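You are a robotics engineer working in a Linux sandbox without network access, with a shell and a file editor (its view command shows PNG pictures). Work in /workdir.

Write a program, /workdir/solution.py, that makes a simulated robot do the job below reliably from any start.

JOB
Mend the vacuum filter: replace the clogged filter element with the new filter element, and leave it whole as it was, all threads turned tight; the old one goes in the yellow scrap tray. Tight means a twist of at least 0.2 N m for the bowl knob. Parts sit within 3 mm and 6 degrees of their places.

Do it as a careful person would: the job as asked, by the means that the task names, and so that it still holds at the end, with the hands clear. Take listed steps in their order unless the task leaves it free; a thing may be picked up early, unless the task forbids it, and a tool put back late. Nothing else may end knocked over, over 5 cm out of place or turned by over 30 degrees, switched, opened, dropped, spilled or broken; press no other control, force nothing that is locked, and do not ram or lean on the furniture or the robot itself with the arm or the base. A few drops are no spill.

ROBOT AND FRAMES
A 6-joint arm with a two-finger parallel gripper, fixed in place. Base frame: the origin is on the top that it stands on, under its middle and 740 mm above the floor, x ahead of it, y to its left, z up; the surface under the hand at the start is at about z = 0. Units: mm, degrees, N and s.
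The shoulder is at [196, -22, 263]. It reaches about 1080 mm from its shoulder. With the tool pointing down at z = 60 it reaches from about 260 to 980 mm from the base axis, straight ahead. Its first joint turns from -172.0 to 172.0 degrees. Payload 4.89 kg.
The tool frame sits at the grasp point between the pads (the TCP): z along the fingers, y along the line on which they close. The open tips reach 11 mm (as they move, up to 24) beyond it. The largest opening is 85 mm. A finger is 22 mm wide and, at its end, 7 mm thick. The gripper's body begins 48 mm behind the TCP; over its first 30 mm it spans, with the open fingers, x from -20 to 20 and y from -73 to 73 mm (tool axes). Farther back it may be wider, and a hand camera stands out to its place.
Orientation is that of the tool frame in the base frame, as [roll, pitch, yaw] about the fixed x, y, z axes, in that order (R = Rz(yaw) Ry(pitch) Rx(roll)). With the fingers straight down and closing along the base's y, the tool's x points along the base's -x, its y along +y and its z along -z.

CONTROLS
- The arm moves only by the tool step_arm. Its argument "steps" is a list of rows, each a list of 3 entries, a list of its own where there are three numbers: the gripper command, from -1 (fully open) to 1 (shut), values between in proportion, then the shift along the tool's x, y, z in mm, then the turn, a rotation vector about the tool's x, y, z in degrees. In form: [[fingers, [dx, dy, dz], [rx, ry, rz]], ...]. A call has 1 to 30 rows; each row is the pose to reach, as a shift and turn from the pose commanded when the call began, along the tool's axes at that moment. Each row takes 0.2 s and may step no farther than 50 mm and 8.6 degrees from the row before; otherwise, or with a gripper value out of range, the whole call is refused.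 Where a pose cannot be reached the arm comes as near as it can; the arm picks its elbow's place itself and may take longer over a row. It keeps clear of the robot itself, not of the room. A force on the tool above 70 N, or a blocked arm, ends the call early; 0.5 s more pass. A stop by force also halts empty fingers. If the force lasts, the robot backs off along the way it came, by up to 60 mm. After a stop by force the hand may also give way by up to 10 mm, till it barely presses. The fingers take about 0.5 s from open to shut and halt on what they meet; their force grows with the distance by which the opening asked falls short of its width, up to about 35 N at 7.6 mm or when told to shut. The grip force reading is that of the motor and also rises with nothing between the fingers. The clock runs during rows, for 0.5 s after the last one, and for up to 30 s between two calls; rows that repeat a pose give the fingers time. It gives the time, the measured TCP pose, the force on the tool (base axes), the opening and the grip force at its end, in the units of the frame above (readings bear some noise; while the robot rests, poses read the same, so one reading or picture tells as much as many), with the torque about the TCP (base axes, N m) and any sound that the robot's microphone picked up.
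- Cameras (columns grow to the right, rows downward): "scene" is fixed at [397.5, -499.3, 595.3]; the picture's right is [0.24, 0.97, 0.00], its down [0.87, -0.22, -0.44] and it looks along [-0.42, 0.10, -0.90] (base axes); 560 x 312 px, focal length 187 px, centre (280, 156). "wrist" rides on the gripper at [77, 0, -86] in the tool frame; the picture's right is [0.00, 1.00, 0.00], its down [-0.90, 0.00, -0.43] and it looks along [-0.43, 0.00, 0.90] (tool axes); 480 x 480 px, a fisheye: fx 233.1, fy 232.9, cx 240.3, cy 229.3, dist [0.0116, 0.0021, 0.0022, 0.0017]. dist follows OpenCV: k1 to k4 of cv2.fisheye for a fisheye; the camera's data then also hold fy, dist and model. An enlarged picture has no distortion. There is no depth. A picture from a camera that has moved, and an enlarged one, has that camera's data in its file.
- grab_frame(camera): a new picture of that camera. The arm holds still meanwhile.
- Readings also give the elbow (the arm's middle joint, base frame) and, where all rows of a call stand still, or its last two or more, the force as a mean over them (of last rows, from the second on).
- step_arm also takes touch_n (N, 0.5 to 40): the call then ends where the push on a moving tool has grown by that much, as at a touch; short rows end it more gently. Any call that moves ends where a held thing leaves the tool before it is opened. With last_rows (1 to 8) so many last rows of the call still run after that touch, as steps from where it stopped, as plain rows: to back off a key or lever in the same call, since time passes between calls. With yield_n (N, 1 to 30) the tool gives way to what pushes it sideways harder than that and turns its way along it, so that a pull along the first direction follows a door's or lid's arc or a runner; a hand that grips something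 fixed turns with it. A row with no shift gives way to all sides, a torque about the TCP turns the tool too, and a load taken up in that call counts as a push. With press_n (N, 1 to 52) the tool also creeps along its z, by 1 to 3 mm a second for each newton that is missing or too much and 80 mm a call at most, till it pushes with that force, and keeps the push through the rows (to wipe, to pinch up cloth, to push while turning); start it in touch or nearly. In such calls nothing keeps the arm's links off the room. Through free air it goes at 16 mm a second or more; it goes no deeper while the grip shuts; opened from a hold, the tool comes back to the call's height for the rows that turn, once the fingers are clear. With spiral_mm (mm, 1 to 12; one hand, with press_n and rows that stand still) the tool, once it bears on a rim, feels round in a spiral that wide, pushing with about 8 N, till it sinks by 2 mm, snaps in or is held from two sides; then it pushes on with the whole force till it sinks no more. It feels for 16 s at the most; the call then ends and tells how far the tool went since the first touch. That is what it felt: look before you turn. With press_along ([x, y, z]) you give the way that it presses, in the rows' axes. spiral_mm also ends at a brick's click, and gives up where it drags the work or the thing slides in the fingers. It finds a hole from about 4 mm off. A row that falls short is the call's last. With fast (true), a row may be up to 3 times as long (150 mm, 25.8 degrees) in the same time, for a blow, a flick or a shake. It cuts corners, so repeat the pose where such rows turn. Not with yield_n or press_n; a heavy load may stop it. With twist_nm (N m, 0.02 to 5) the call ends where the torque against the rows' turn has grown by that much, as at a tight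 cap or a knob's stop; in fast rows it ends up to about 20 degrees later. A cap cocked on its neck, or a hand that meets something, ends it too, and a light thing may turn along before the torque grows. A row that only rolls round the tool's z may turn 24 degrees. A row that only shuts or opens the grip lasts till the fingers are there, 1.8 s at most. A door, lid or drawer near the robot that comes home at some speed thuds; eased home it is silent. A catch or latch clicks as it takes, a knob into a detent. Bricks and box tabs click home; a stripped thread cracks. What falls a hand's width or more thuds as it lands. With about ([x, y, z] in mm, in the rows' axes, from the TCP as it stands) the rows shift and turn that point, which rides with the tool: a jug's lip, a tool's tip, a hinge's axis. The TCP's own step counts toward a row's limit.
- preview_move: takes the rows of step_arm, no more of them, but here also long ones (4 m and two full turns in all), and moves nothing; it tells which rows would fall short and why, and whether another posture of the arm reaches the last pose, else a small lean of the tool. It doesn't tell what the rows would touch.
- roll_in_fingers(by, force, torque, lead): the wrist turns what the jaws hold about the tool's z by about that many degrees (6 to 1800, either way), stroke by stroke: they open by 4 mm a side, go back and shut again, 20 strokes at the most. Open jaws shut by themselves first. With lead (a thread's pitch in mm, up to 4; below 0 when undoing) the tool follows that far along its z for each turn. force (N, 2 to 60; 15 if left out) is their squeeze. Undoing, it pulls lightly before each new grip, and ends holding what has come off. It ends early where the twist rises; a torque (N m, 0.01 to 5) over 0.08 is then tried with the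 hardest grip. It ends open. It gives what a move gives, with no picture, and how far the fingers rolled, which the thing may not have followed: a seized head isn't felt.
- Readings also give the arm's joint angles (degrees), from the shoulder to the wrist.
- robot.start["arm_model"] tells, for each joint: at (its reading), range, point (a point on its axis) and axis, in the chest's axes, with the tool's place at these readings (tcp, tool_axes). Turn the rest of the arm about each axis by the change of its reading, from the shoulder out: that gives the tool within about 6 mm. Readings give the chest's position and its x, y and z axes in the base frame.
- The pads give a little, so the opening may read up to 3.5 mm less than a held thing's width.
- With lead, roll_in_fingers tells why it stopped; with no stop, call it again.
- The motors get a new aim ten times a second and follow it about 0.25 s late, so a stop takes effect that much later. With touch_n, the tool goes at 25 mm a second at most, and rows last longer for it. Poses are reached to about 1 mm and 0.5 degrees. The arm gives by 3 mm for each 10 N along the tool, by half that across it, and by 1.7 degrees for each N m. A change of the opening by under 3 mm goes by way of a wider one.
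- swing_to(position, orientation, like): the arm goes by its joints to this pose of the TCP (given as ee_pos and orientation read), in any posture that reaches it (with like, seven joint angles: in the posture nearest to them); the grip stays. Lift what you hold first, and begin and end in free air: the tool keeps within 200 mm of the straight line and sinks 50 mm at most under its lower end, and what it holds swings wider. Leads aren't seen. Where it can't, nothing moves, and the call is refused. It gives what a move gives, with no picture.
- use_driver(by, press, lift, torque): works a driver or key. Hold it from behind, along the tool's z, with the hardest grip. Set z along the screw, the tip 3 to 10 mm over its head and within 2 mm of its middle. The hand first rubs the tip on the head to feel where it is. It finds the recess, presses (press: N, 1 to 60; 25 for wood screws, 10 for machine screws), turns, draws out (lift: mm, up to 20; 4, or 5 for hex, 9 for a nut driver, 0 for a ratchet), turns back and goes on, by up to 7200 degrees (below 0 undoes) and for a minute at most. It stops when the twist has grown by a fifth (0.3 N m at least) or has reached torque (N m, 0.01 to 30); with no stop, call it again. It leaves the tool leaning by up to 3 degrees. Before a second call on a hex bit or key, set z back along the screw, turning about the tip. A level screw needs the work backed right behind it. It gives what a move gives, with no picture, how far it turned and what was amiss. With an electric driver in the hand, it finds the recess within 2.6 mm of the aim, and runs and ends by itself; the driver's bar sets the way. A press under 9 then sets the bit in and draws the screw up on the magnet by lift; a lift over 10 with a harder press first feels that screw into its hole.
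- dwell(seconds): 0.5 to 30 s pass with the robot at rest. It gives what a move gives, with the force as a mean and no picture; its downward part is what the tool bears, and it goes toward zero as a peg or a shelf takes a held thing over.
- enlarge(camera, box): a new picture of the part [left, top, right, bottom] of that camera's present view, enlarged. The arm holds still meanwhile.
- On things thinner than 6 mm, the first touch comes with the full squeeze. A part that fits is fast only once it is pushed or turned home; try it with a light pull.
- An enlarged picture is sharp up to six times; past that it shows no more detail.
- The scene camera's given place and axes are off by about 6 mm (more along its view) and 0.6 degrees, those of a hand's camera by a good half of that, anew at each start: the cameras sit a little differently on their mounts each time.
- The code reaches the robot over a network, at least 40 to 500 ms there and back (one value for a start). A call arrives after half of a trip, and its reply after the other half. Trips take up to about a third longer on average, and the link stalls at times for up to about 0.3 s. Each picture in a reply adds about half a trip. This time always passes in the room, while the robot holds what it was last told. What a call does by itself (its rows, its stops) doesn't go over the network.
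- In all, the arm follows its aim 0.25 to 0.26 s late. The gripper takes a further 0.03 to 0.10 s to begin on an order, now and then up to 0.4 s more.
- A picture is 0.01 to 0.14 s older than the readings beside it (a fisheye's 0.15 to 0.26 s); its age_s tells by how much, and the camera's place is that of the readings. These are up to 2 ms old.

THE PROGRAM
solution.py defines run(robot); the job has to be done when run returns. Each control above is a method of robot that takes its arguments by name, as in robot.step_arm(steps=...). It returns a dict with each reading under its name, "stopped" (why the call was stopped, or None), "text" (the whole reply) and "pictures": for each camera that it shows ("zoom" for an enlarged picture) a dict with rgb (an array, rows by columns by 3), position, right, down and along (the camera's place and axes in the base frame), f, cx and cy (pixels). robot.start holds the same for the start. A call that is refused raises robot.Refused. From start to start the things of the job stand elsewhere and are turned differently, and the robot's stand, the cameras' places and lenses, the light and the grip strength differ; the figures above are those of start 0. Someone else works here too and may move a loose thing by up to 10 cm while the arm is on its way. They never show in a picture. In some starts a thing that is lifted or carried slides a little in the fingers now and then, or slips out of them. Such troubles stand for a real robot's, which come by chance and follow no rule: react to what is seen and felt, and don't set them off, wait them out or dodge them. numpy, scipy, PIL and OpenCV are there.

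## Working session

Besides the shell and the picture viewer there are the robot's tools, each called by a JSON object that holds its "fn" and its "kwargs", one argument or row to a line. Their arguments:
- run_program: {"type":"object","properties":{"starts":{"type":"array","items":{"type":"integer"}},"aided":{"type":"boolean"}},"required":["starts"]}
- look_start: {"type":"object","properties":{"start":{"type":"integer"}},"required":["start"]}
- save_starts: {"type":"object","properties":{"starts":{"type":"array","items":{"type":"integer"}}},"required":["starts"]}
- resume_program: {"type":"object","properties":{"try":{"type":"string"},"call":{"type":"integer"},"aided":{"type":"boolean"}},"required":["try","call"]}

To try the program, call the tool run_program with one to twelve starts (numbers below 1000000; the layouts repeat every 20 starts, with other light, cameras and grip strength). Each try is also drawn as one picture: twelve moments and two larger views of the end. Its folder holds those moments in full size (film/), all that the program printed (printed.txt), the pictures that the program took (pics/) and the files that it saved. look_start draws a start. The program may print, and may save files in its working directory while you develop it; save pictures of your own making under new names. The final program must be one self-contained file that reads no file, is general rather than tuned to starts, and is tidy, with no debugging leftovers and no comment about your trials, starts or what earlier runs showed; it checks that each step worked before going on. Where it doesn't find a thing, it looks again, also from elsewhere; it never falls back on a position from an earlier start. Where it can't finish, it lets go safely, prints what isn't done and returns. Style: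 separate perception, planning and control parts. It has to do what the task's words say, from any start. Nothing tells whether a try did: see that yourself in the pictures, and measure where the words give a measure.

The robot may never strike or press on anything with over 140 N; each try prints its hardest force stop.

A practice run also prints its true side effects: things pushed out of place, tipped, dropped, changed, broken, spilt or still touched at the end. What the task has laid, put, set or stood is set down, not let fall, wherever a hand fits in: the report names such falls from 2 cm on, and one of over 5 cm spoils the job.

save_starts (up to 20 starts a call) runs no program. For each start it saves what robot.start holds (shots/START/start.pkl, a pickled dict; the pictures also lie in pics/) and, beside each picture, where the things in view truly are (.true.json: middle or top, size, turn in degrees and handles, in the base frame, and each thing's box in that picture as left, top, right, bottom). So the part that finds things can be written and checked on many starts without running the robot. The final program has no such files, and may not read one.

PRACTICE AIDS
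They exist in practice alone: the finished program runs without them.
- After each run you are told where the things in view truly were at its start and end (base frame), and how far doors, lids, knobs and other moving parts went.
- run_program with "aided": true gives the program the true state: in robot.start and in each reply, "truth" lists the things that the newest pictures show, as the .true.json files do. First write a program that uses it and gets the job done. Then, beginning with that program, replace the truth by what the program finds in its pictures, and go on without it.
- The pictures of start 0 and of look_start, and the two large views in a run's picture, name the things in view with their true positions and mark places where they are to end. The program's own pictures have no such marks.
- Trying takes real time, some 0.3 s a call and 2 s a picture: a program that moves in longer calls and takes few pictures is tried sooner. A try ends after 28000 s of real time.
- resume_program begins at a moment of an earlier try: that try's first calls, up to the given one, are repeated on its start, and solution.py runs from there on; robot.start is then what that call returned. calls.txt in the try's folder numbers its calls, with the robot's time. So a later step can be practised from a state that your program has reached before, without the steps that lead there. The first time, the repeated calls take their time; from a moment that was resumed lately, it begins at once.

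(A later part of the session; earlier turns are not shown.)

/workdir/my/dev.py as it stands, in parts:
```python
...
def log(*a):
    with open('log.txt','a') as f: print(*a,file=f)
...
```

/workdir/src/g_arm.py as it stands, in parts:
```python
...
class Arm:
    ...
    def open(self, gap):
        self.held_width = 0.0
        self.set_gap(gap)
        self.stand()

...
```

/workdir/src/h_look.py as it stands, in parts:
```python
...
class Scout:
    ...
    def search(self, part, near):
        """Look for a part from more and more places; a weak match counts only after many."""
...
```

```bash
cd /workdir && n=$(grep -n "^!!" runs/028_start12/log.txt | head -1 | cut -d: -f1); sed -n "$((n-26)),$((n+55))p" runs/028_start12/log.txt | cut -c1-260
```

```text
  #169 488.3 3  p[111.0, -524.0, 154.6] o[179.9, -0.1, 80.7] F[0.7, -0.4, 0.1] Tz-0.02 gap39.8 j7 0.1 
  #170 489.7 3  p[111.3, -523.2, 190.1] o[179.9, 0.0, 80.7] F[-0.3, 0.7, -0.1] Tz-0.02 gap85.2 j7 0.1 
<<< on_rod baffle plate -> P[ 111.2 -524.   103.3] t0 s0.55 err[ 0.2 -0.  -0.7] true tilt 0 headerr[0.2 0. ]
>> fit bowl
  #172 493.1 8  p[272.5, -417.2, 219.0] o[-179.8, 0.2, 100.6] F[0.1, -0.3, 0.1] Tz-0.01 gap85.2 j7 -0.1 
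  #174 495.3 4  p[256.9, -567.1, 219.9] o[-179.7, -0.1, 96.4] F[0.0, 0.2, -0.8] Tz-0.06 gap85.2 j7 -0.1 
   rec 2 bowl [ 289.1 -480.1   37.6] 0.0 P[ 289.2 -480.5   36.4] t0 s0.59
   rec 2 bowl [ 289.1 -480.1   37.6] 6.0 P[ 287.9 -480.5   42.3] t1 s0.51
<<< inspect bowl -> P[ 289.1 -480.3   37.2] t0 s0.60 err[ 0.1  0.7 -0.8] true tilt 0
  #176 preview ok
<<< choose_grasp bowl -> G(H[ 289.1 -480.3   66.6] y180 l0 held[ 0.   0.  29.3] w57/79 rl0 direct m93) 
  #177 503.9 15  p[289.9, -481.4, 115.0] o[-180.0, 0.1, 179.9] F[0.5, -0.2, -0.7] Tz-0.01 gap79.1 j7 -79.0 
<<< recheck bowl -> P[ 289.1 -480.6   36.8] t0 s0.58 err[ 0.1  0.4 -1.2] true tilt 0
  #179 505.9 1  p[289.1, -480.7, 102.3] o[-180.0, 0.1, 179.9] F[-0.1, -0.2, -0.8] Tz-0.02 gap79.1 j7 -79.0 
  #180 508.3 8 {'touch_n': 5.0} p[289.4, -480.7, 66.1] o[-180.0, 0.1, 179.9] F[0.8, 0.8, -0.8] Tz0.05 gap79.1 j7 -79.0 
  #181 510.0 1  p[289.5, -480.8, 66.5] o[-179.9, 0.1, 179.9] F[-0.29, 0.9, 2.07] Tz0.02 gap56.1 j7 -79.0 
<<< close_on bowl -> None held [ 0.5  0.  29.7] gap 56.1
  #182 515.0 21  p[111.0, -524.2, 228.7] o[-179.9, -0.2, 81.2] F[0.5, -0.8, 0.3] Tz0.01 gap56.1 j7 -0.3 
  #183 516.1 1  p[111.9, -524.2, 224.1] o[-179.9, 0.2, 80.7] F[-0.5, -0.3, -1.1] Tz0.02 gap56.1 j7 0.3 
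  #184 522.5 30 {'touch_n': 4.0} p[111.5, -524.8, 122.9] o[-179.9, 0.2, 80.7] F[-0.7, 0.1, 0.8] Tz0.02 gap56.1 j7 0.3 stopped in row 28: TOUCH
  #185 527.0 3 {'press_n': 10.0, 'spiral_mm': 4.0} p[109.7, -523.9, 123.2] o[179.5, 0.6, 81.0] F[-0.21, 1.19, 7.25] Tz0.03 gap56.1 j7 -0.6 the tool went since the first touch: [-1.7, 1.2, 0.2] | stopped in row 3: it sank and bears again, or is held from two si
  #186 528.2 6 {'touch_n': 4.0} p[109.8, -524.1, 123.0] o[179.9, 0.5, 81.0] F[-0.5, -0.2, 0.1] Tz0.02 gap56.1 j7 -0.4 stopped in row 2: TOUCH
  #187 533.8 3 {'press_n': 10.0, 'spiral_mm': 4.0} p[112.0, -524.0, 123.4] o[-179.3, 0.9, 82.1] F[2.01, -0.16, 7.2] Tz0.0 gap56.1 j7 -0.8 the tool went since the first touch: [2.2, 0.0, 0.5] | stopped in row 3: it sank and bears again, or is held from two side
  #188 535.0 6 {'touch_n': 4.0} p[111.9, -524.1, 123.1] o[-179.4, 0.8, 82.1] F[-2.1, 0.2, 0.9] Tz-0.01 gap56.1 j7 -0.9 stopped in row 2: TOUCH
  #189 540.1 3 {'press_n': 10.0, 'spiral_mm': 7.0} p[109.6, -524.1, 123.1] o[179.2, 1.0, 82.6] F[-1.3, -0.81, 7.33] Tz0.02 gap56.1 j7 -2.3 the tool went since the first touch: [-2.4, 0.1, 0.3] | stopped in row 3: it sank and bears again, or is held from two si
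  #190 541.3 6 {'touch_n': 4.0} p[109.7, -524.1, 122.8] o[179.9, 0.9, 82.7] F[3.0, -0.4, 1.8] Tz-0.01 gap56.1 j7 -2.1 stopped in row 2: TOUCH
!! 541.3 seat Trouble('the bowl does not go down the rod') 
>> put_aside
  #191 542.5 2  p[109.7, -524.1, 130.0] o[179.9, 0.9, 82.7] F[3.4, -1.5, -1.8] Tz-0.03 gap56.1 j7 -2.1 
  #192 544.5 6  p[108.8, -521.7, 232.1] o[180.0, 0.9, 82.6] F[-0.3, -0.2, -1.2] Tz-0.02 gap56.1 j7 -2.1 
  #193 preview ok
<<< choose_spot bowl -> L(H[  35.8 -660.4   67.7] y68 l0 t0 m25) 
  #194 549.1 12  p[34.9, -659.5, 109.9] o[-179.9, 0.0, 67.6] F[0.4, 0.3, 0.4] Tz-0.02 gap56.1 j7 8.6 
  #195 552.1 30 {'touch_n': 3.0} p[35.7, -660.9, 83.1] o[-179.9, 0.0, 67.6] F[-1.0, -0.1, 0.6] Tz0.01 gap56.1 j7 8.6 stopped in row 11: TOUCH
  #196 553.3 1  p[35.7, -660.8, 83.1] o[-179.9, 0.0, 67.6] F[-0.03, 0.03, 0.04] Tz0.0 gap79.5 j7 8.6 
  #197 554.9 4  p[36.0, -659.9, 131.4] o[-179.9, 0.0, 67.6] F[-0.3, 0.5, 0.5] Tz0.01 gap79.5 j7 8.6 
<<< set_down -> None 
  #198 556.5 4  p[36.1, -659.5, 190.1] o[-179.9, 0.0, 67.6] F[-0.5, -0.3, 0.0] Tz0.02 gap79.5 j7 8.6 
  #199 557.7 2  p[67.3, -660.0, 190.1] o[-179.8, 0.0, 70.2] F[1.0, -0.1, -0.1] Tz0.02 gap79.5 j7 8.8 
>> fit bowl
  #200 558.9 2  p[100.1, -593.3, 189.9] o[180.0, 0.3, 81.0] F[0.9, -0.3, -1.0] Tz-0.01 gap85.5 j7 -0.1 
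  #202 560.6 2  p[111.0, -523.9, 190.8] o[180.0, 0.3, 80.9] F[0.2, -0.2, -0.3] Tz-0.01 gap85.5 j7 -0.1 
<<< on_rod bowl -> None  headerr[-0.3  0.1]
  #204 564.6 5  p[80.0, -602.0, 219.6] o[-179.9, -0.2, 79.1] F[0.1, -0.3, -0.3] Tz-0.01 gap85.5 j7 -0.1 
  #206 566.6 4  p[50.2, -749.5, 219.0] o[-179.9, -0.3, 79.1] F[-0.9, -1.7, 0.1] Tz0.0 gap85.5 j7 -0.1 
   rec 2 bowl [  36. -660.   38.] 0.0 P[  36.1 -660.1   36.8] t0 s0.55
   rec 2 bowl [  36. -660.   38.] 6.0 P[  36.9 -660.2   41.4] t0 s0.47
<<< inspect bowl -> P[  36.3 -659.9   37.7] t0 s0.55 err[ 0.3  0.1 -0.3] true tilt 0
  #208 preview ok
<<< choose_grasp bowl -> G(H[  36.3 -659.9   67. ] y75 l0 held[ 0.   0.  29.3] w57/79 rl0 direct m85) 
  #209 573.2 6  p[36.8, -660.0, 112.8] o[179.9, -0.1, 74.7] F[0.3, 0.3, 0.0] Tz0.02 gap79.2 j7 1.5 
<<< recheck bowl -> P[  36.3 -659.7   37.1] t0 s0.56 err[ 0.3  0.3 -0.9] true tilt 0
  #211 575.3 1  p[36.5, -660.2, 102.1] o[179.8, -0.1, 74.7] F[-0.2, 0.2, -1.1] Tz0.04 gap79.2 j7 1.5 
  #212 577.7 8 {'touch_n': 5.0} p[36.4, -659.6, 66.6] o[179.8, 0.0, 74.7] F[-0.1, -0.3, -0.8] Tz0.03 gap79.2 j7 1.4 
  #213 579.4 1  p[36.4, -659.5, 67.0] o[179.9, 0.0, 75.2] F[0.35, 0.33, -0.03] Tz0.0 gap56.8 j7 1.0 
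<<< close_on bowl -> None held [-0.2 -0.  29.9] gap 56.8
  #214 582.6 12  p[109.7, -523.0, 230.1] o[-179.8, 0.1, 80.7] F[0.0, -0.9, 0.6] Tz0.02 gap56.8 j7 0.0 
  #215 583.6 1  p[110.3, -524.0, 224.9] o[-179.8, 0.0, 80.7] F[-0.3, -0.5, -0.9] Tz0.0 gap56.8 j7 0.1 
  #216 590.4 30 {'touch_n': 4.0} p[111.0, -523.7, 107.6] o[-179.8, 0.0, 80.7] F[0.5, 0.1, -0.2] Tz0.02 gap56.8 j7 0.2 
  #217 591.6 2 {'touch_n': 4.0} p[111.0, -523.7, 107.2] o[-179.9, 0.0, 80.7] F[0.2, 1.0, 0.3] Tz-0.01 gap56.8 j7 0.2 stopped in row 2: TOUCH
  #218 593.2 4 {'touch_n': 6.0} p[110.9, -523.8, 107.2] o[-179.9, 0.0, 80.7] F[0.2, 0.0, 0.7] Tz0.0 gap56.8 j7 0.2 stopped in row 4: TOUCH
<<<< seat -> None foot 39.3
<<< thread_on -> None 
  #219 594.4 1  p[110.9, -523.8, 107.2] o[-179.9, 0.0, 80.7] F[-0.04, 0.06, 0.22] Tz0.02 gap78.7 j7 0.2 
  #220 596.0 4  p[109.8, -523.5, 154.7] o[-179.9, 0.0, 80.7] F[0.4, 0.0, 0.1] Tz-0.01 gap78.7 j7 0.1 
  #221 597.6 4  p[99.0, -592.3, 190.2] o[-179.8, -0.2, 81.2] F[0.2, -0.2, -0.8] Tz0.04 gap84.8 j7 -0.4 
  #223 599.2 2  p[111.4, -523.6, 190.2] o[179.6, 0.3, 80.8] F[0.7, -0.4, 1.3] Tz0.04 gap84.8 j7 -0.2 
<<< on_rod bowl -> P[ 110.7 -523.4   77.5] t0 s0.41 err[-0.3  0.6 -0.5] true tilt 0 headerr[-0.4  0. ]
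>> fit sealing ring
  #225 603.1 6  p[225.6, -552.7, 219.6] o[179.9, 0.0, 93.1] F[0.1, 0.4, -0.6] Tz-0.03 gap84.8 j7 0.1 
  #227 605.2 4  p[232.6, -702.6, 218.7] o[-180.0, -0.2, 93.5] F[-1.7, 0.1, -0.7] Tz0.02 gap84.8 j7 -0.4 
<<< inspect sealing ring -> P[ 228.5 -612.7    6. ] t0 s0.91 err[0.5 0.3 0. ] true tilt 0
  #229 preview ok
<<< choose_grasp sealing ring -> G(H[ 228.5 -612.7   25.5] y90 l0 held[ 0.   0.  19.5] w26/48 rl0 direct m97) 
  #230 609.1 8  p[229.2, -613.2, 55.2] o[179.9, 0.1, 90.3] F[0.6, -0.5, -0.5] Tz-0.01 gap48.2 j7 3.0 
<<< recheck sealing ring -> P[ 228.7 -612.9    6.2] t1 s0.89 err[0.7 0.1 0.2] true tilt 0
  #232 610.9 1  p[228.9, -612.9, 42.6] o[179.9, 0.1, 89.7] F[-0.4, -0.2, -0.6] Tz0.02 gap48.2 j7 3.5 
  #233 612.5 4 {'touch_n': 5.0} p[228.7, -612.9, 26.5] o[179.9, 0.1, 89.8] F[0.3, 0.5, -0.4] Tz-0.02 gap48.2 j7 3.4 
  #234 614.2 1  p[228.6, -612.9, 26.5] o[179.9, 0.1, 90.2] F[0.06, -0.14, 0.12] Tz-0.02 gap24.8 j7 2.9 
<<< close_on sealing ring -> None held [ 0.1  0.  20.3] gap 24.8
  #235 617.8 14  p[110.0, -524.0, 189.2] o[180.0, -0.3, 80.8] F[0.6, 0.7, 0.1] Tz-0.01 gap24.8 j7 0.0 
  #236 618.8 1  p[110.6, -524.3, 183.6] o[-179.9, 0.2, 80.8] F[0.3, 0.7, -0.5] Tz0.03 gap24.8 j7 0.0 
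```

```bash
cd /workdir && grep -n "CLEAR_HEIGHT" src/*.py | head; sed -n 1,200p src/f_plan.py
```

```text
src/f_plan.py:221:CLEAR_HEIGHT = ROD_TOP + 18.0       # nothing on the bench near the work reaches this high
src/f_plan.py:420:        for bottom in (35.0, 48.0, 70.0, 100.0, CLEAR_HEIGHT):
src/f_plan.py:429:        return max(CLEAR_HEIGHT + drop, transit_height(start, end))
src/i_job.py:93:        self.arm.move(self.arm.hand.backed(CLEAR_HEIGHT - self.foot + 0.6 * abs(self.arm.hand.lean)))
src/i_job.py:123:        above = self.over_rod(CLEAR_HEIGHT)
src/i_job.py:125:        self.arm.move(self.over_rod(CLEAR_HEIGHT - 5.0))


# ======================================================================================
# Planning: the arm's geometry
# ======================================================================================

@dataclass
class Hand:
    """A pose of the tool, which leans, if at all, to or away from its camera's side."""
    position: np.ndarray
    yaw: float
    lean: float = 0.0

    @property
    def axes(self):
        return tool_down(self.yaw, self.lean)

    @property
    def wrist(self):
        return self.position - 242.0 * self.axes[:, 2]

    def at_height(self, z):
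        return Hand(at(self.position, z), self.yaw, self.lean)

    def raised(self, length):
        return self.at_height(self.position[2] + length)

    def backed(self, length):
        return Hand(self.position - length * self.axes[:, 2], self.yaw, self.lean)


class Kinematics:
    """Joint geometry, from the arm model that the robot reports."""

    SWIVEL_RANGE = (-101.0, 100.0)      # beyond this the arm comes close to the robot's mast
    REACH_RANGE = (160.0, 900.0)

    def __init__(self, start):
        self.model = start["arm_model"]
        self.chest = np.array(start["chest position"], float)
        points = np.array(self.model["point"], float)
        self.pivot = points[0, :2] + self.chest[:2]
        self.side = abs((points[6] - points[0]) @ np.array(self.model["axis"][1], float))

    def forward(self, joints):
        position = np.array(self.model["tcp"], float)
        axes = np.array(self.model["tool_axes"], float).T
        for i in reversed(range(len(joints))):
            step = turn(np.array(self.model["axis"][i]) * (joints[i] - self.model["at"][i]))
            position = step @ (position - self.model["point"][i]) + self.model["point"][i]
            axes = step @ axes
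        return position + self.chest, turn(rotvec_of(axes))

    def polar(self, xy):
        """First joint's angle and forward reach that put an upright tool over xy."""
        dx, dy = xy[0] - self.pivot[0], xy[1] - self.pivot[1]
        reach = np.sqrt(np.maximum(dx ** 2 + dy ** 2 - self.side ** 2, 1.0))
        return np.degrees(np.arctan2(dy, dx) - np.arctan2(self.side, reach)), reach

    def cartesian(self, swivel, reach):
        return self.pivot + reach * heading(swivel) + self.side * heading(swivel + 90.0)

    def roll(self, xy, yaw):
        """Last joint's angle for a tool over xy with its camera towards yaw."""
        return float(wrap(self.polar(xy)[0] + 180.0 - yaw))

    def upright(self, xy, z, roll=0.0):
        return Hand(at(xy, z), float(self.polar(xy)[0] + 180.0 - roll))

    def strain(self, swivel, reach):
        """A cost that grows as the wrist gets near the mast, the base or the end of the arm's reach."""
        return (0.6 * max(self.SWIVEL_RANGE[0] + 2.0 - swivel, 0.0) ** 2
                + 0.25 * max(300.0 - reach, 0.0) + 0.5 * max(reach - 845.0, 0.0))

    def in_easy_reach(self, xy):
        swivel, reach = self.polar(xy)
        return self.cartesian(np.clip(swivel, *self.SWIVEL_RANGE), np.clip(reach, 290.0, 800.0))

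    def arc(self, start, end, step=40.0):
        """A path round the base that keeps the last joint away from its stops."""
        ends = np.array([[*self.polar(hand.position), hand.position[2], self.roll(hand.position, hand.yaw),
                          hand.lean] for hand in (start, end)])
        change = ends[1] - ends[0]
        length = np.linalg.norm([np.radians(change[0]) * (ends[:, 1].max() + 50.0), change[1], change[2]])
        count = int(max(1, np.ceil(length / step), np.ceil(np.hypot(change[0] - change[3], change[4]) / 7.5)))
        return [Hand(at(self.cartesian(swivel, reach), z), swivel + 180.0 - roll, lean)
                for swivel, reach, z, roll, lean in np.linspace(*ends, count + 1)[1:-1]] + [end]

    def balls(self, hand, gap):
        """Balls (x, y, z, radius) that fill the fingers, the gripper, its camera and the wrist."""
        tip, half = tip_reach(gap), gap / 2.0
        finger = [(x, half + radius, tip - back, radius) for x in (-7.0, 0.0, 7.0)
                  for back, radius in ((3.5, 3.5), (11.0, 4.0), (20.0, 5.0), (30.0, 7.0))]
        finger += [(0.0, half + 14.0, tip - 48.0, 15.0), (0.0, max(half + 10.0, 43.0), -65.0, 20.0)]
        local = np.array([*finger, *((x, -y, z, radius) for x, y, z, radius in finger),
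                          (0, 0, -68, 20), (0, 0, -115, 42), (0, 0, -165, 45), (0, 0, -210, 50), (0, 0, -242, 58),
                          (45, 0, -115, 25), (80, 0, -98, 24)], float)
        axes, wrist = hand.axes, hand.wrist
        sideways = at(heading(self.polar(wrist)[0] + 90.0), 0.0)
        knuckle = np.cross(sideways, axes[:, 2])
        knuckle = wrist + 100.0 * knuckle / np.linalg.norm(knuckle)
        housings = [[*(knuckle - length * sideways), 60.0] for length in (-15.0, 60.0, 135.0)]
        return np.vstack([np.c_[hand.position + local[:, :3] @ axes.T, local[:, 3]], housings])


# ======================================================================================
# Planning: what stands on the bench
# ======================================================================================

def block(xy, top, margin=0.0, size=(0.0, 0.0), yaw=0.0):
    """An upright obstacle: a rectangle, grown by a margin all round."""
    return np.array([xy[0], xy[1], *heading(yaw), size[0] / 2.0, size[1] / 2.0, margin, top])


def clearances(blocks, balls):
    """Distance from each ball to the nearest block."""
    x, y, c, s, half_length, half_width, margin, top = blocks.T
    dx, dy = balls[:, :1] - x, balls[:, 1:2] - y
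    beside = np.hypot(np.maximum(np.abs(dx * c + dy * s) - half_length, 0.0),
                      np.maximum(np.abs(dy * c - dx * s) - half_width, 0.0)) - margin
    return np.hypot(np.maximum(beside, 0.0), np.maximum(balls[:, 2:3] - top, 0.0)).min(axis=1) - balls[:, 3]


class Bench:
    """What is known about the filter, the tray and the loose parts."""

    def __init__(self):
        self.head = None
        self.tray = None
        self.stack = {OLD_ELEMENT, BAFFLE, BOWL, RING, KNOB}
        self.loose = {}
        self.overview = None
        self.mat = np.zeros(GRID.shape[:2], bool)
        self.top = np.zeros(GRID.shape[:2], bool)
        self.depth = np.zeros(GRID.shape[:2])

    def map_top(self, view):
        """Add a view to the map of how far each place is from walls, edges and the leaflet."""
        self.mat |= bare_cells(view)
        self.top |= bench_cells(view)
        sure = filled(self.mat | (depth_inside(self.top) > 60.0), 110.0)
        self.depth = depth_inside(sure) - depth_inside(~sure)

    def inland(self, xy, margin):
        """The point nearest to xy that is a margin away from walls, edges and tall things."""
        inside = depth_inside(self.top) > margin
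        if not inside.any() or inside[cell_of(xy)]:
            return xy[:2]
        return GRID[inside][np.linalg.norm(GRID[inside] - xy[:2], axis=1).argmin()]

    def border_room(self, balls, slope=LEAFLET_SLOPE):
        """Room between the balls and a face that may lean back from wherever the bench top ends."""
        return float(np.min(self.depth[cell_of(balls)] + slope * np.minimum(balls[:, 2], LEAFLET_TOP) - balls[:, 3]))

    @property
    def stack_top(self):
        return max([BODY_TOP] + [part.seat + part.height for part in self.stack])

    def blocks(self, without=None):
        head, tray = self.head, self.tray
        blocks = [block(head.xy, PLATE_TOP, size=PLATE_SIZE, yaw=head.yaw),
                  block(head.xy, BODY_TOP, size=BODY_SIZE, yaw=head.yaw),
                  block(head.xy, 34.0, 9.0, (FITTING_SPAN, 0.0), head.yaw),
                  block(head.xy, ROD_TOP, ROD_END.radius)]
        blocks += [block(head.xy, part.seat + part.height, part.radius) for part in self.stack - {without}]
        length, width = TRAY_SIZE - 7.0
        for side in (-0.5, 0.5):
            blocks.append(block(tray.point(side * length, 0.0), TRAY_TOP, 4.0, (0.0, width), tray.yaw))
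            blocks.append(block(tray.point(0.0, side * width), TRAY_TOP, 4.0, (length, 0.0), tray.yaw))
        for part, pose in self.loose.items():
            if part is not without:
                top = pose.centre[2] + part.depth_below_centre(180.0 - pose.tilt)
                blocks.append(block(pose.centre, top, 0.0, (part.height, 2.0 * part.radius), bearing(pose.axis))
                              if abs(pose.axis[2]) < 0.7 else block(pose.centre, top, part.radius))
        return np.array(blocks)

    def floors(self, xy):
        """Heights on which a part may rest at xy, the likeliest first."""
        if distance(xy, self.head.xy) < BOWL.radius:
            return [self.stack_top, BODY_TOP]
        if self.head.covers(xy, BODY_SIZE + 10.0):
            return [BODY_TOP, PLATE_TOP]
        if self.head.covers(xy, PLATE_SIZE + 10.0):
            return [PLATE_TOP, 0.0]
        return [TRAY_FLOOR] if self.tray.covers(xy, TRAY_SIZE) else [0.0, PARTS_TRAY_FLOOR]

    def unseen(self, balls):
        """Share of the low balls whose place the overview has not shown to be empty."""
        bottoms = balls[:, :3] - balls[:, 3:] * UP
        return float(np.mean((bottoms[:, 2] < 200.0) & ~over_mat(self.overview, bottoms)))

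    def free_spots(self, part, origin, kin):
        """Places on bare mat with room for the part, each with a merit."""
        bare = bare_cells(self.overview)
        border = cv2.convexHull(np.float32(GRID[bare]))
        room = depth_inside(bare)[::4, ::4].ravel() - part.radius
        spots, room = GRID[::4, ::4].reshape(-1, 2)[room > 8.0], room[room > 8.0]
        apart = clearances(self.blocks(part), np.c_[spots, np.zeros(len(spots)), np.full(len(spots), part.radius)])
        swivel, reach = kin.polar(spots.T)
        good = (apart > 15.0) & (swivel > kin.SWIVEL_RANGE[0] - 8.0) & (reach > 270.0) & (reach < 830.0)
```

```bash
cd /workdir && cat > my/slides.py <<'EOF'
import re,glob,sys
seat={'new':40,'baffle':96,'bowl':40,'sealing':116,'knob':135.5}
for f in sorted(glob.glob('runs/0*/log.txt')):
    L=open(f).read().split('\n')
    if any('SABOTAGE' in l for l in L): continue
    part=None; zp=None; out=[]; plan=None; last=None; ph=''
    for l in L:
        m=re.match(r'>> (\w+)',l)
        if m: ph=m.group(1)
        m=re.search(r'close_on (\w+)',l)
        if m and l.startswith('<'): part=m.group(1)
        m=re.search(r'seat -> None foot ([\d.]+)',l)
        if m and part in seat and abs(float(m.group(1))-seat[part])>3: out.append(f'seat {part} +{float(m.group(1))-seat[part]:.0f}')
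        m=re.search(r'choose_spot .* L\(H\[\s*\S+\s+\S+\s+([\d.]+)',l)
        if m: plan=float(m.group(1))
        m=re.search(r"'touch_n': 3.0\} p\[\S+ \S+ ([\d.]+)\]",l)
        if m and plan and ph!='scrap' and abs(float(m.group(1))-plan)>3.5: out.append(f'down {part} +{float(m.group(1))-plan:.0f}')
        if l.startswith('!!'): out.append(l[3:90].split(' ',1)[1].replace('Trouble',''))
    if out: print(f.split('/')[1],'; '.join(out)[:300])
EOF
python3 my/slides.py | tail -70
```

```text
016_start2 down knob +4; recheck ('the new element is no longer where it was') ; recheck ('the new element is no longer where it was') ; recheck ('the new element is no longer where it was') ; recheck ('the new element is no longer where it was') ; recheck ('the new element is no longer where it was') ; rechec
017_start11 recheck ('the baffle plate is no longer where it was') 
017_start2 seat bowl +7
018_start1 seat bowl +-4
018_start10 tighten ('the knob did not get tight') 
018_start12 choose_spot ('there is no room for the hand') ; choose_spot ('there is no room for the hand') ; choose_spot ('there is no room for the hand') ; choose_spot ('there is no room for the hand') ; choose_spot ('there is no room for the hand') ; choose_spot ('there is no room for the hand') 
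018_start15 set_down ('the part slipped out of the fingers') ; seat sealing +8
018_start5 choose_spot ('there is no room for the hand') ; choose_spot ('there is no room for the hand') ; choose_spot ('there is no room for the hand') ; choose_spot ('there is no room for the hand') ; choose_spot ('there is no room for the hand') ; choose_spot ('there is no room for the hand') 
018_start6 search ('the new element was not found') ; inspect ('the arm was stopped on its way') ; inspect ('the arm was stopped on its way') ; inspect ('the arm was stopped on its way') ; find_filter ('the arm was stopped on its way') ; inspect ('the arm was stopped on its way') 
020_start5 set_down ('the part slipped out of the fingers') ; search ('the bowl was not found') ; close_on ('the fingers met something on the way to the bowl') ; close_on ('the fingers met something on the way to the bowl') ; close_on ('the fingers met something on the way to the bowl') ; close_on ('the finger
026_start101 recheck ('the baffle plate is no longer where it was') ; thread_on ('the part slipped out of the fingers') ; seat ('the bowl does not go down the rod') ; down bowl +17
026_start21 recheck ('the sealing ring is no longer where it was') ; seat knob +-4
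026_start5 recheck ('the baffle plate is no longer where it was') 
028_start110 recheck ('the bowl is no longer where it was') ; seat sealing +4
028_start111 recheck ('the bowl is no longer where it was') 
028_start117 down knob +4
028_start118 seat new +6
028_start12 down bowl +7; seat ('the bowl does not go down the rod') ; down bowl +15
```

```bash
cd /workdir && n=$(grep -n "^!!" runs/026_start101/log.txt | sed -n 2p | cut -d: -f1); sed -n "$((n-12)),$((n+62))p" runs/026_start101/log.txt | cut -c1-230
```

```text
   rec 2 bowl [671.5  24.5  37.7] 0.0 P[671.7  24.6  36.1] t1 s0.59
   rec 2 bowl [671.5  24.5  37.7] 6.0 P[671.7  24.3  40.6] t0 s0.50
<<< inspect bowl -> P[671.6  24.6  37.4] t1 s0.59 err[ 0.6  0.6 -0.6] true tilt 0
  #191 preview ok
<<< choose_grasp bowl -> G(H[671.6  24.6  66.7] y165 l0 held[ 0.   0.  29.3] w57/79 rl0 direct m98) 
  #192 496.7 6  p[672.4, 25.0, 116.0] o[-179.9, -0.2, 164.7] F[0.9, 0.4, 0.3] Tz0.0 gap78.9 j7 5.0 
<<< recheck bowl -> P[671.4  24.5  36.7] t1 s0.61 err[ 0.4  0.5 -1.3] true tilt 0
  #194 498.3 1  p[670.7, 26.3, 103.1] o[-179.9, -0.1, 164.7] F[0.3, -0.1, 0.4] Tz-0.01 gap78.9 j7 5.1 
  #195 500.6 8 {'touch_n': 5.0} p[670.5, 24.9, 66.8] o[179.8, 0.1, 165.1] F[0.1, 0.0, -0.4] Tz-0.02 gap78.9 j7 4.5 
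  #196 502.2 1  p[670.5, 25.0, 67.2] o[179.8, 0.1, 165.1] F[-0.31, 0.19, 0.56] Tz0.0 gap56.2 j7 4.5 
<<< close_on bowl -> None held [-0.9 -0.  30.5] gap 56.2
  #197 504.6 13  p[661.5, 32.4, 232.8] o[179.9, 0.1, 165.8] F[0.4, -0.2, -0.7] Tz-0.01 gap0.0 j7 4.4 stopped in row 9: the held thing left the tool; the commanded pose is now the measured one
!! 504.6 thread_on Trouble('the part slipped out of the fingers') 
  #198 506.1 1  p[661.4, 32.2, 231.9] o[179.9, 0.1, 165.8] F[-0.09, 0.35, -0.04] Tz0.01 gap79.1 j7 4.4 
  #199 507.1 1  p[661.4, 32.2, 231.9] o[179.9, 0.1, 165.8] F[0.2, -0.3, -0.6] Tz0.0 gap79.1 j7 4.4 
  #200 508.0 1  p[661.4, 32.2, 231.9] o[179.9, 0.1, 165.8] F[0.1, 0.2, 1.1] Tz-0.01 gap79.1 j7 4.4 
>> fit bowl
  #201 510.0 3  p[592.7, 97.6, 190.2] o[-180.0, 0.1, 176.1] F[-0.7, -0.3, -0.7] Tz0.0 gap85.2 j7 0.0 
  #203 511.7 2  p[520.2, 100.8, 188.7] o[179.7, -0.1, 176.1] F[-0.1, 0.7, 1.2] Tz0.01 gap85.2 j7 -0.4 
<<< on_rod bowl -> None  headerr[-0.1  0.1]
  #205 517.2 12  p[697.6, 29.4, 390.0] o[180.0, -0.1, 170.1] F[-0.6, 0.0, 0.1] Tz0.02 gap85.2 j7 0.4 
   rec 1 bowl [684.  33.] 0.0 P[672.8  36.1  38.6] t0 s0.57
  #208 521.0 6  p[614.0, 44.3, 219.2] o[179.9, -0.2, 170.6] F[-0.9, 0.3, 0.1] Tz0.06 gap85.2 j7 0.0 
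  #210 522.8 4  p[761.1, 20.6, 218.8] o[180.0, -0.5, 170.6] F[0.6, 0.6, 0.2] Tz-0.03 gap85.2 j7 0.0 
   rec 2 bowl [672.8  36.1  38.6] 0.0 P[673.3  35.9  36.4] t1 s0.60
   rec 2 bowl [672.8  36.1  38.6] 6.0 P[673.1  35.6  40.7] t0 s0.52
<<<< inspect bowl -> P[673.1  35.8  37.7] t1 s0.60 err[ 0.1  0.8 -0.3] true tilt 0
<<< search bowl -> P[673.1  35.8  37.7] t1 s0.60 err[ 0.1  0.8 -0.3] true tilt 0
  #212 preview ok
<<< choose_grasp bowl -> G(H[673.1  35.8  67. ] y165 l0 held[ 0.   0.  29.3] w57/79 rl0 direct m98) 
  #213 527.5 6  p[673.8, 36.2, 115.7] o[-180.0, 0.3, 165.2] F[0.2, 0.4, 0.5] Tz0.0 gap79.3 j7 5.6 
<<< recheck bowl -> P[672.8  35.7  37. ] t0 s0.61 err[-0.2  0.7 -1. ] true tilt 0
  #215 529.0 1  p[673.7, 36.4, 104.7] o[-180.0, 0.3, 165.2] F[0.2, 0.3, -0.2] Tz-0.01 gap79.3 j7 5.6 
  #216 531.3 8 {'touch_n': 5.0} p[674.3, 36.0, 66.5] o[180.0, 0.2, 164.7] F[-0.2, 1.0, 0.7] Tz-0.02 gap79.3 j7 6.1 
  #217 533.1 1  p[674.4, 35.9, 66.9] o[180.0, 0.2, 164.7] F[-0.26, -0.34, 0.49] Tz-0.01 gap55.7 j7 6.1 
<<< close_on bowl -> None held [ 1.6 -0.  29.9] gap 55.7
  #218 536.5 13  p[526.4, 103.0, 230.6] o[-180.0, -0.1, 175.9] F[0.8, 0.2, -1.4] Tz-0.02 gap55.7 j7 0.3 
  #219 537.4 1  p[524.2, 103.0, 225.6] o[180.0, -0.2, 176.4] F[0.2, 0.7, 0.4] Tz-0.01 gap55.7 j7 -0.3 
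  #220 542.1 30 {'touch_n': 4.0} p[524.2, 103.4, 154.8] o[180.0, -0.3, 176.4] F[-2.2, 0.1, -0.8] Tz-0.01 gap55.7 j7 -0.2 stopped in row 20: TOUCH
  #221 550.1 3 {'press_n': 10.0, 'spiral_mm': 4.0} p[523.0, 104.5, 125.3] o[-179.1, 0.4, 176.5] F[-0.87, -0.71, 4.59] Tz0.03 gap55.7 j7 0.3 the tool went since the first touch: [-0.8, 0.9, 0.4] | stopped in row 3: it sank and bear
  #222 551.3 7 {'touch_n': 4.0} p[523.0, 104.4, 125.0] o[-179.7, 0.2, 176.4] F[-0.2, -2.8, 1.6] Tz0.0 gap55.7 j7 0.1 stopped in row 2: TOUCH
  #223 568.4 3 {'press_n': 10.0, 'spiral_mm': 4.0} p[522.5, 104.7, 125.6] o[-178.9, 0.7, 177.3] F[-0.16, -0.99, 6.51] Tz-0.06 gap55.7 j7 -0.4 the tool went since the first touch: [-0.7, 0.4, 0.6]
  #224 569.5 7 {'touch_n': 4.0} p[522.6, 103.1, 125.2] o[-178.7, 0.7, 177.4] F[-0.2, -5.1, -0.1] Tz0.03 gap55.7 j7 -0.5 stopped in row 2: TOUCH
  #225 586.9 3 {'press_n': 10.0, 'spiral_mm': 7.0} p[521.9, 102.1, 124.6] o[179.8, 1.3, 178.4] F[0.48, -0.97, 7.11] Tz-0.02 gap55.7 j7 -2.5 the tool went since the first touch: [-0.6, -0.8, -0.5]
  #226 587.9 7 {'touch_n': 4.0} p[521.7, 102.3, 124.5] o[180.0, 1.4, 178.4] F[0.6, 0.7, 0.9] Tz0.0 gap55.7 j7 -2.4 stopped in row 2: TOUCH
!! 587.9 seat Trouble('the bowl does not go down the rod') 
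>> put_aside
  #227 589.2 3  p[521.3, 102.9, 131.8] o[-179.9, 1.4, 178.4] F[1.2, -3.1, -2.0] Tz0.01 gap55.7 j7 -2.3 
  #228 591.0 5  p[518.9, 102.7, 230.4] o[180.0, 1.4, 178.4] F[-0.1, 0.4, -0.9] Tz0.01 gap55.7 j7 -2.4 
  #229 preview ok
<<< choose_spot bowl -> L(H[445.6 216.   67.9] y180 l0 t0 m56) 
  #230 594.7 11  p[444.1, 216.7, 111.0] o[179.7, -0.1, 180.0] F[-0.1, -0.1, -0.3] Tz0.0 gap55.7 j7 11.6 
  #231 597.6 30 {'touch_n': 3.0} p[446.4, 217.2, 85.2] o[179.7, 0.0, 180.0] F[-0.6, -0.7, 0.5] Tz-0.01 gap55.7 j7 11.6 stopped in row 11: TOUCH
  #232 598.7 1  p[446.0, 217.7, 85.1] o[179.7, 0.0, 180.0] F[0.02, -0.22, 0.13] Tz-0.01 gap79.0 j7 11.7 
  #233 600.2 4  p[446.2, 216.8, 130.8] o[179.9, -0.4, 180.0] F[-1.0, -0.5, -0.1] Tz0.01 gap79.0 j7 11.6 
<<< set_down -> None 
  #234 601.7 4  p[445.5, 216.7, 189.8] o[179.9, -0.4, 180.0] F[0.6, -0.2, 0.0] Tz-0.01 gap79.0 j7 11.6 
  #235 602.6 1  p[445.6, 216.7, 189.6] o[179.9, -0.4, 180.0] F[0.4, 0.4, 0.3] Tz0.01 gap79.0 j7 11.6 
>> fit bowl
  #236 604.4 5  p[590.0, 94.0, 194.5] o[179.7, 0.0, 176.0] F[0.1, -0.2, 0.4] Tz-0.02 gap85.4 j7 -0.5 
  #238 605.8 2  p[519.2, 102.7, 193.7] o[179.9, 0.4, 176.0] F[-0.4, 0.1, 0.2] Tz0.01 gap85.4 j7 0.0 
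<<< on_rod bowl -> None  headerr[ 0.3 -0.4]
  #240 610.0 7  p[389.1, 206.6, 219.9] o[-179.9, 0.0, -168.5] F[-0.1, -0.1, -0.2] Tz-0.01 gap85.4 j7 0.5 
  #242 611.8 4  p[532.8, 238.8, 217.9] o[-179.8, -0.2, -168.5] F[0.5, -0.4, -0.2] Tz-0.01 gap85.4 j7 0.7 
   rec 2 bowl [444. 216.  38.] 0.0 P[443.9 218.   36.1] t1 s0.61
   rec 2 bowl [444. 216.  38.] 6.0 P[444.2 217.9  41.3] t0 s0.52
<<< inspect bowl -> P[443.8 217.9  37.8] t1 s0.63 err[ 0.8  0.9 -0.2] true tilt 0
  #244 preview ok
<<< choose_grasp bowl -> G(H[443.8 217.9  67.2] y180 l0 held[ 0.   0.  29.3] w57/79 rl0 direct m98) 
  #245 616.3 6  p[442.6, 219.5, 113.6] o[-179.9, -0.2, -179.8] F[-0.3, -0.7, -0.3] Tz0.0 gap79.0 j7 12.0 
<<< recheck bowl -> P[443.3 217.7  37. ] t0 s0.62 err[ 0.3  0.7 -1. ] true tilt 0
  #247 617.8 1  p[443.3, 217.4, 100.8] o[-180.0, -0.2, -179.9] F[1.0, 0.2, -0.9] Tz-0.02 gap79.0 j7 11.7 
  #248 620.1 8 {'touch_n': 5.0} p[444.4, 216.1, 65.9] o[-180.0, -0.2, -179.8] F[0.4, 0.2, 0.2] Tz0.04 gap79.0 j7 11.5 
  #249 621.7 1  p[444.0, 216.1, 66.2] o[179.9, 0.2, -179.9] F[0.03, 0.06, 0.02] Tz-0.02 gap56.1 j7 11.5 
<<< close_on bowl -> None held [ 0.8  0.  29.2] gap 56.1
```

```bash
cd /workdir && sed -n 200,429p src/f_plan.py
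```

```text
        good = (apart > 15.0) & (swivel > kin.SWIVEL_RANGE[0] - 8.0) & (reach > 270.0) & (reach < 830.0)
        from_edge = [cv2.pointPolygonTest(border, tuple(spot), True) for spot in spots.tolist()]
        merit = (0.5 * np.minimum(room, 45.0) + 0.5 * np.minimum(apart, 60.0) + 0.15 * np.minimum(from_edge, 220.0)
                 - 2.0 * np.maximum(30.0 - np.minimum(room, apart), 0.0)
                 - 5.0 * np.maximum(kin.SWIVEL_RANGE[0] + 2.0 - swivel, 0.0)
                 - 0.15 * np.linalg.norm(spots - self.head.xy, axis=1)
                 - 0.15 * np.linalg.norm(spots - origin[:2], axis=1))
        chosen = []
        for index in np.flatnonzero(good)[np.argsort(-merit[good])]:
            if len(chosen) < 30 and all(distance(spots[index], other) > 30.0 for _, other in chosen):
                chosen.append((merit[index], spots[index]))
        return chosen


# ======================================================================================
# Planning: grasps and set-downs
# ======================================================================================

MAX_LEAN = 45.5
STEEP_LEAN = -74.0      # only with the camera on top, and only to turn a part over in one go
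LEANS = (0.0, 9.0, -9.0, 18.0, -18.0, 30.0, -30.0, MAX_LEAN, -MAX_LEAN)
CLEAR_HEIGHT = ROD_TOP + 18.0       # nothing on the bench near the work reaches this high
TRANSIT = 190.0                     # height of the TCP at which the empty, upright hand clears everything
MAX_GAP = 85.0
FINGER_PLAY = 22.0                  # how much wider than a part the fingers open


def transit_height(*hands):
    """A leaning hand has its wrist low and far out, so it travels higher."""
    return TRANSIT + 2.0 * max(abs(hand.lean) for hand in hands)


@dataclass
class Grasp:
    hand: Hand
    held: Pose              # the part's pose in the tool's frame
    width: float            # the part's width between the pads
    opening: float
    release_lean: float = 0.0
    direct: bool = True     # the part is upright and can go on the rod as it is held
    merit: float = 0.0

    @property
    def release_gap(self):
        return min(self.width + FINGER_PLAY, MAX_GAP)

    def standoff(self, part, hand):
        """How far above a pose the fingers are well clear of the part that they would hold there."""
        c, s = heading(hand.lean)
        top = (hand.axes @ self.held.centre)[2] + part.depth_below_centre(Pose(UP, -hand.axes @ self.held.axis).tilt)
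        return top + tip_reach(self.width) * c + 11.0 * abs(s) + 20.0

    def hand_for(self, centre, yaw, lean=0.0):
        """The hand that has the held part's centre at a given place."""
        return Hand(centre - tool_down(yaw, lean) @ self.held.centre, yaw, lean)


@dataclass
class Placing:
    hand: Hand
    pose: Pose
    merit: float


def axial_grasp(part, centre, yaw, lean=0.0):
    """The grasp from the part's top end, with the fingers along its axis."""
    width = 2.0 * max(drum.radius for drum in part.drums if drum.top > part.hold)
    held = Pose(np.array([0.0, 0.0, tip_reach(width) + part.hold - part.height / 2.0]), -UP)
    return Grasp(Hand(centre, yaw, lean).backed(held.centre[2]), held, width, min(width + FINGER_PLAY, MAX_GAP))


def pinch(part, axis, leans):
    """Where in the tool's frame to hold a part's centre, and its width there.

    The pads are to cover as much of the line of contact as the floor allows at each lean.
    """
    tilts = [Pose(UP, tool_down(0.0, lean) @ axis).tilt for lean in leans]
    drums = [drum for drum in part.drums if max(tilts) > 5.0 or drum.top > part.hold]
    radius = max(drum.radius for drum in drums)
    ledge = max([0.0] + [drum.top for drum in part.drums if drum.radius > radius])
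    drums = [drum for drum in drums if drum.radius > radius - 1.0]
    width = part.height if abs(axis[1]) > 0.5 else 2.0 * radius
    tip = tip_reach(width)
    line = np.linspace(drums[0].bottom, drums[-1].top, 25) - part.height / 2.0
    x, z = (grid.ravel() for grid in np.meshgrid(np.arange(-24.0, 25.0), np.arange(-8.0, 52.0)))
    on_pad = ((np.abs(x[:, None] + line * axis[0]) < 9.5)
              & (np.abs(z[:, None] + line * axis[2] - (tip - 17.5)) < 16.0))
    covered = on_pad.mean(axis=1) * np.ptp(line)
    above_floor = np.min([part.depth_below_centre(tilt) - ledge + (z - tip) * c + x * s - 11.0 * abs(s)
                          for tilt, (c, s) in zip(tilts, map(heading, leans))], axis=0)
    merit = np.minimum(covered, 22.0) + 0.4 * np.minimum(above_floor, 6.0) - 0.25 * np.hypot(x, z - tip + 12.0)
    merit[(above_floor < 2.0) | (covered < 3.0) | (z < part.reach - 44.0)] = -np.inf
    best = merit.argmax()
    return (np.array([x[best], 0.0, z[best]]), width) if np.isfinite(merit[best]) else None


def ways_to_hold(part, pose, righting):
    """Yaw, lean, lean at release, the part's axis in the tool's frame, and the way's worth."""
    if part.reversible and pose.tilt > 90.0:
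        pose = Pose(pose.centre, -pose.axis)
    tilt = part.nominal_tilt(pose.tilt)
    lower = 90.0 if tilt > 90.0 and 90.0 in part.rests else 0.0
    slack = 3.0 if lower else part.rights_from
    leans = (*LEANS, STEEP_LEAN) if tilt - lower > 2.0 * MAX_LEAN else LEANS
    if tilt % 180.0:
        along = bearing(pose.axis)
        planes = [(along, tilt), (along + 180.0, -tilt)]
        planes += [(yaw, -signed) for yaw, signed in planes if part.reversible and tilt == 90.0]
    else:
        planes = list(product(np.arange(0.0, 360.0, 15.0), {tilt, -tilt}))
    for (yaw, signed), lean in product(planes, leans):
        c, s = heading(signed - lean)
        axis = np.array([s, 0.0, -c])
        yield yaw, lean, lean, axis, 0.0
        for release_lean in {lean - np.sign(signed) * (tilt - lower), *leans} if righting and tilt else ():
            short = (signed - lean + release_lean) * np.sign(signed) - lower
            if min(leans) <= release_lean <= MAX_LEAN and -0.1 < short <= slack:
                yield yaw, lean, release_lean, axis, 110.0 - 0.6 * min(short, 30.0) - 0.1 * short
    if tilt == 90.0:
        for side, lean in product((-1.0, 1.0), LEANS):
            yield bearing(pose.axis) + 90.0 * side, lean, 0.0, np.array([0.0, side, 0.0]), -15.0


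class Planner:
    def __init__(self, kin, bench):
        self.kin, self.bench = kin, bench
        self.missed = []        # hand poses in which a grasp has failed

    def viewpoint(self, xy, z, ahead=0.0, roll=0.0, margin=0.0):
        """An upright hand with xy lying some way ahead on its camera's side, or as near to that as is safe."""
        place = xy[:2] - ahead * heading(self.kin.upright(xy, z, roll).yaw)
        if margin:
            place = self.bench.inland(place, margin)
        return self.kin.upright(self.kin.in_easy_reach(place), z, roll)

    def rate(self, hand, gap, blocks):
        """Merit of a hand pose that is reached from above; minus infinity if it hits something."""
        balls = self.kin.balls(hand, gap)
        body = balls[balls[:, 3] > 10.0]
        room = min(clearances(blocks, balls).min(), (body[:, 2] - body[:, 3]).min())
        swivel, reach = self.kin.polar(hand.wrist)
        roll = abs(self.kin.roll(hand.wrist, hand.yaw))
        if room < 0.5 or roll > 155.0 or not Kinematics.REACH_RANGE[0] < reach < Kinematics.REACH_RANGE[1]:
            return -np.inf
        return (6.0 * np.log(min(room, 15.0) * min(clearances(blocks, body).min(), 45.0))
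                - 0.04 * roll - 0.35 * abs(hand.lean) - 15.0 * self.bench.unseen(balls)
                - self.kin.strain(swivel, reach)
                - 3.0 * max(20.0 - self.bench.border_room(body), 0.0)
                - 0.1 * max(-self.bench.border_room(body, slope=0.0), 0.0))

    def misses_like(self, hand):
        return sum(np.linalg.norm(hand.wrist - other.wrist) < 25.0 and abs(wrap(2.0 * (hand.yaw - other.yaw))) < 50.0
                   for other in self.missed)

    def grasps(self, part, pose, righting=True):
        """Grasps of a loose part, best first. One that rights a fallen part beats one that moves it."""
        blocks, pinches, found = self.bench.blocks(part), {}, []
        level = self.stands_level(part, pose, blocks)
        for yaw, lean, release_lean, axis, worth in ways_to_hold(part, pose, righting):
            if lean == 0.0 and part.nominal_tilt(pose.tilt) == 0.0:
                grasp = axial_grasp(part, pose.centre, yaw)
                held, width, direct = grasp.held, grasp.width, level
            else:
                key = (lean, release_lean, *axis)
                if key not in pinches:
                    pinches[key] = pinch(part, axis, (lean, release_lean))
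                if pinches[key] is None:
                    continue
                held, width, direct = Pose(pinches[key][0], axis), pinches[key][1], False
            hand = Hand(pose.centre - tool_down(yaw, lean) @ held.centre, yaw, lean)
            worth += 60.0 * direct - 30.0 * self.misses_like(hand)
            for play, cost in ((FINGER_PLAY, 0.0), (9.0, 6.0)):
                opening = min(width + play, MAX_GAP)
                merit = self.rate(hand, opening, blocks) + worth - cost
                if np.isfinite(merit):
                    found.append(Grasp(hand, held, width, opening, release_lean, direct, merit))
        return sorted(found, key=lambda grasp: -grasp.merit)

    def rod_grasp(self, part, pose):
        """The grasp of a part that has been seen on the rod."""
        yaw = self.kin.upright(self.bench.head.xy, 0.0).yaw
        if part.nominal_tilt(pose.tilt):
            side = 1.0 if abs(wrap(bearing(pose.axis) - yaw)) < 90.0 else -1.0
            return axial_grasp(part, pose.centre, bearing(side * pose.axis), side * pose.tilt)
        foot = pose.centre[2] - part.height / 2.0
        foot = part.seat if abs(foot - part.seat) < 5.0 else foot
        return axial_grasp(part, standing(part, self.bench.head.xy, foot).centre, yaw)

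    @staticmethod
    def stands_level(part, pose, blocks):
        """False for a part that may be propped up on something."""
        foot = pose.centre[2] - part.height / 2.0
        return foot < 9.0 and clearances(blocks, np.array([[*pose.centre[:2], 0.0, part.radius]]))[0] > 2.0

    def placings(self, part, grasp, spots, floor=0.0):
        """Ways to set the grasped part down on one of the spots, best first."""
        blocks, found = self.bench.blocks(part), []
        for (worth, xy), yaw in product(spots, np.arange(0.0, 360.0, 22.5)):
            pose = Pose(UP, tool_down(yaw, grasp.release_lean) @ grasp.held.axis)
            pose.centre = at(xy, floor + part.depth_below_centre(pose.tilt))
            hand = grasp.hand_for(pose.centre, yaw, grasp.release_lean)
            merit = 0.5 * worth + self.rate(hand, grasp.release_gap, blocks)
            if np.isfinite(merit):
                if part.rest_near(pose.tilt) == 90.0 and not floor:
                    merit += self.rate_next_grasp(pose, grasp.opening, blocks)
                found.append(Placing(hand, pose, merit))
        return sorted(found, key=lambda placing: -placing.merit)

    def rate_next_grasp(self, pose, gap, blocks):
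        """Room for the leaning grasp that is to right a part which is set down lying."""
        along = bearing(pose.axis)
        return max(-100.0, *(self.rate(Hand(pose.centre, yaw, lean).backed(10.0), gap, blocks)
                             for yaw, lean in ((along, MAX_LEAN), (along + 180.0, -MAX_LEAN))))

    def carrying_height(self, part, grasp, start, end):
        """Lowest height of the TCP at which a held part passes safely from one pose to another."""
        blocks = self.bench.blocks(part)
        drop = max(part.depth_below_centre(Pose(UP, axes @ grasp.held.axis).tilt) - (axes @ grasp.held.centre)[2]
                   for axes in (tool_down(0.0, lean) for lean in np.linspace(start.lean, end.lean, 7)))
        radius = part.radius if grasp.direct else part.reach
        for bottom in (35.0, 48.0, 70.0, 100.0, CLEAR_HEIGHT):
            ends = [hand.at_height(bottom + drop) for hand in (start, end)]
            path = ends[:1] + self.kin.arc(*ends, 20.0)
            load = np.array([[*(hand.position + hand.axes @ grasp.held.centre)[:2], bottom + radius, radius]
                             for hand in path])
            balls = np.vstack([load, *(self.kin.balls(hand, grasp.width) for hand in path)])
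            if (clearances(blocks, balls).min() > 10.0 and self.bench.border_room(balls) > 10.0
                    and (bottom > 40.0 or self.bench.unseen(load) < 0.5)):
                return bottom + drop
        return max(CLEAR_HEIGHT + drop, transit_height(start, end))
```

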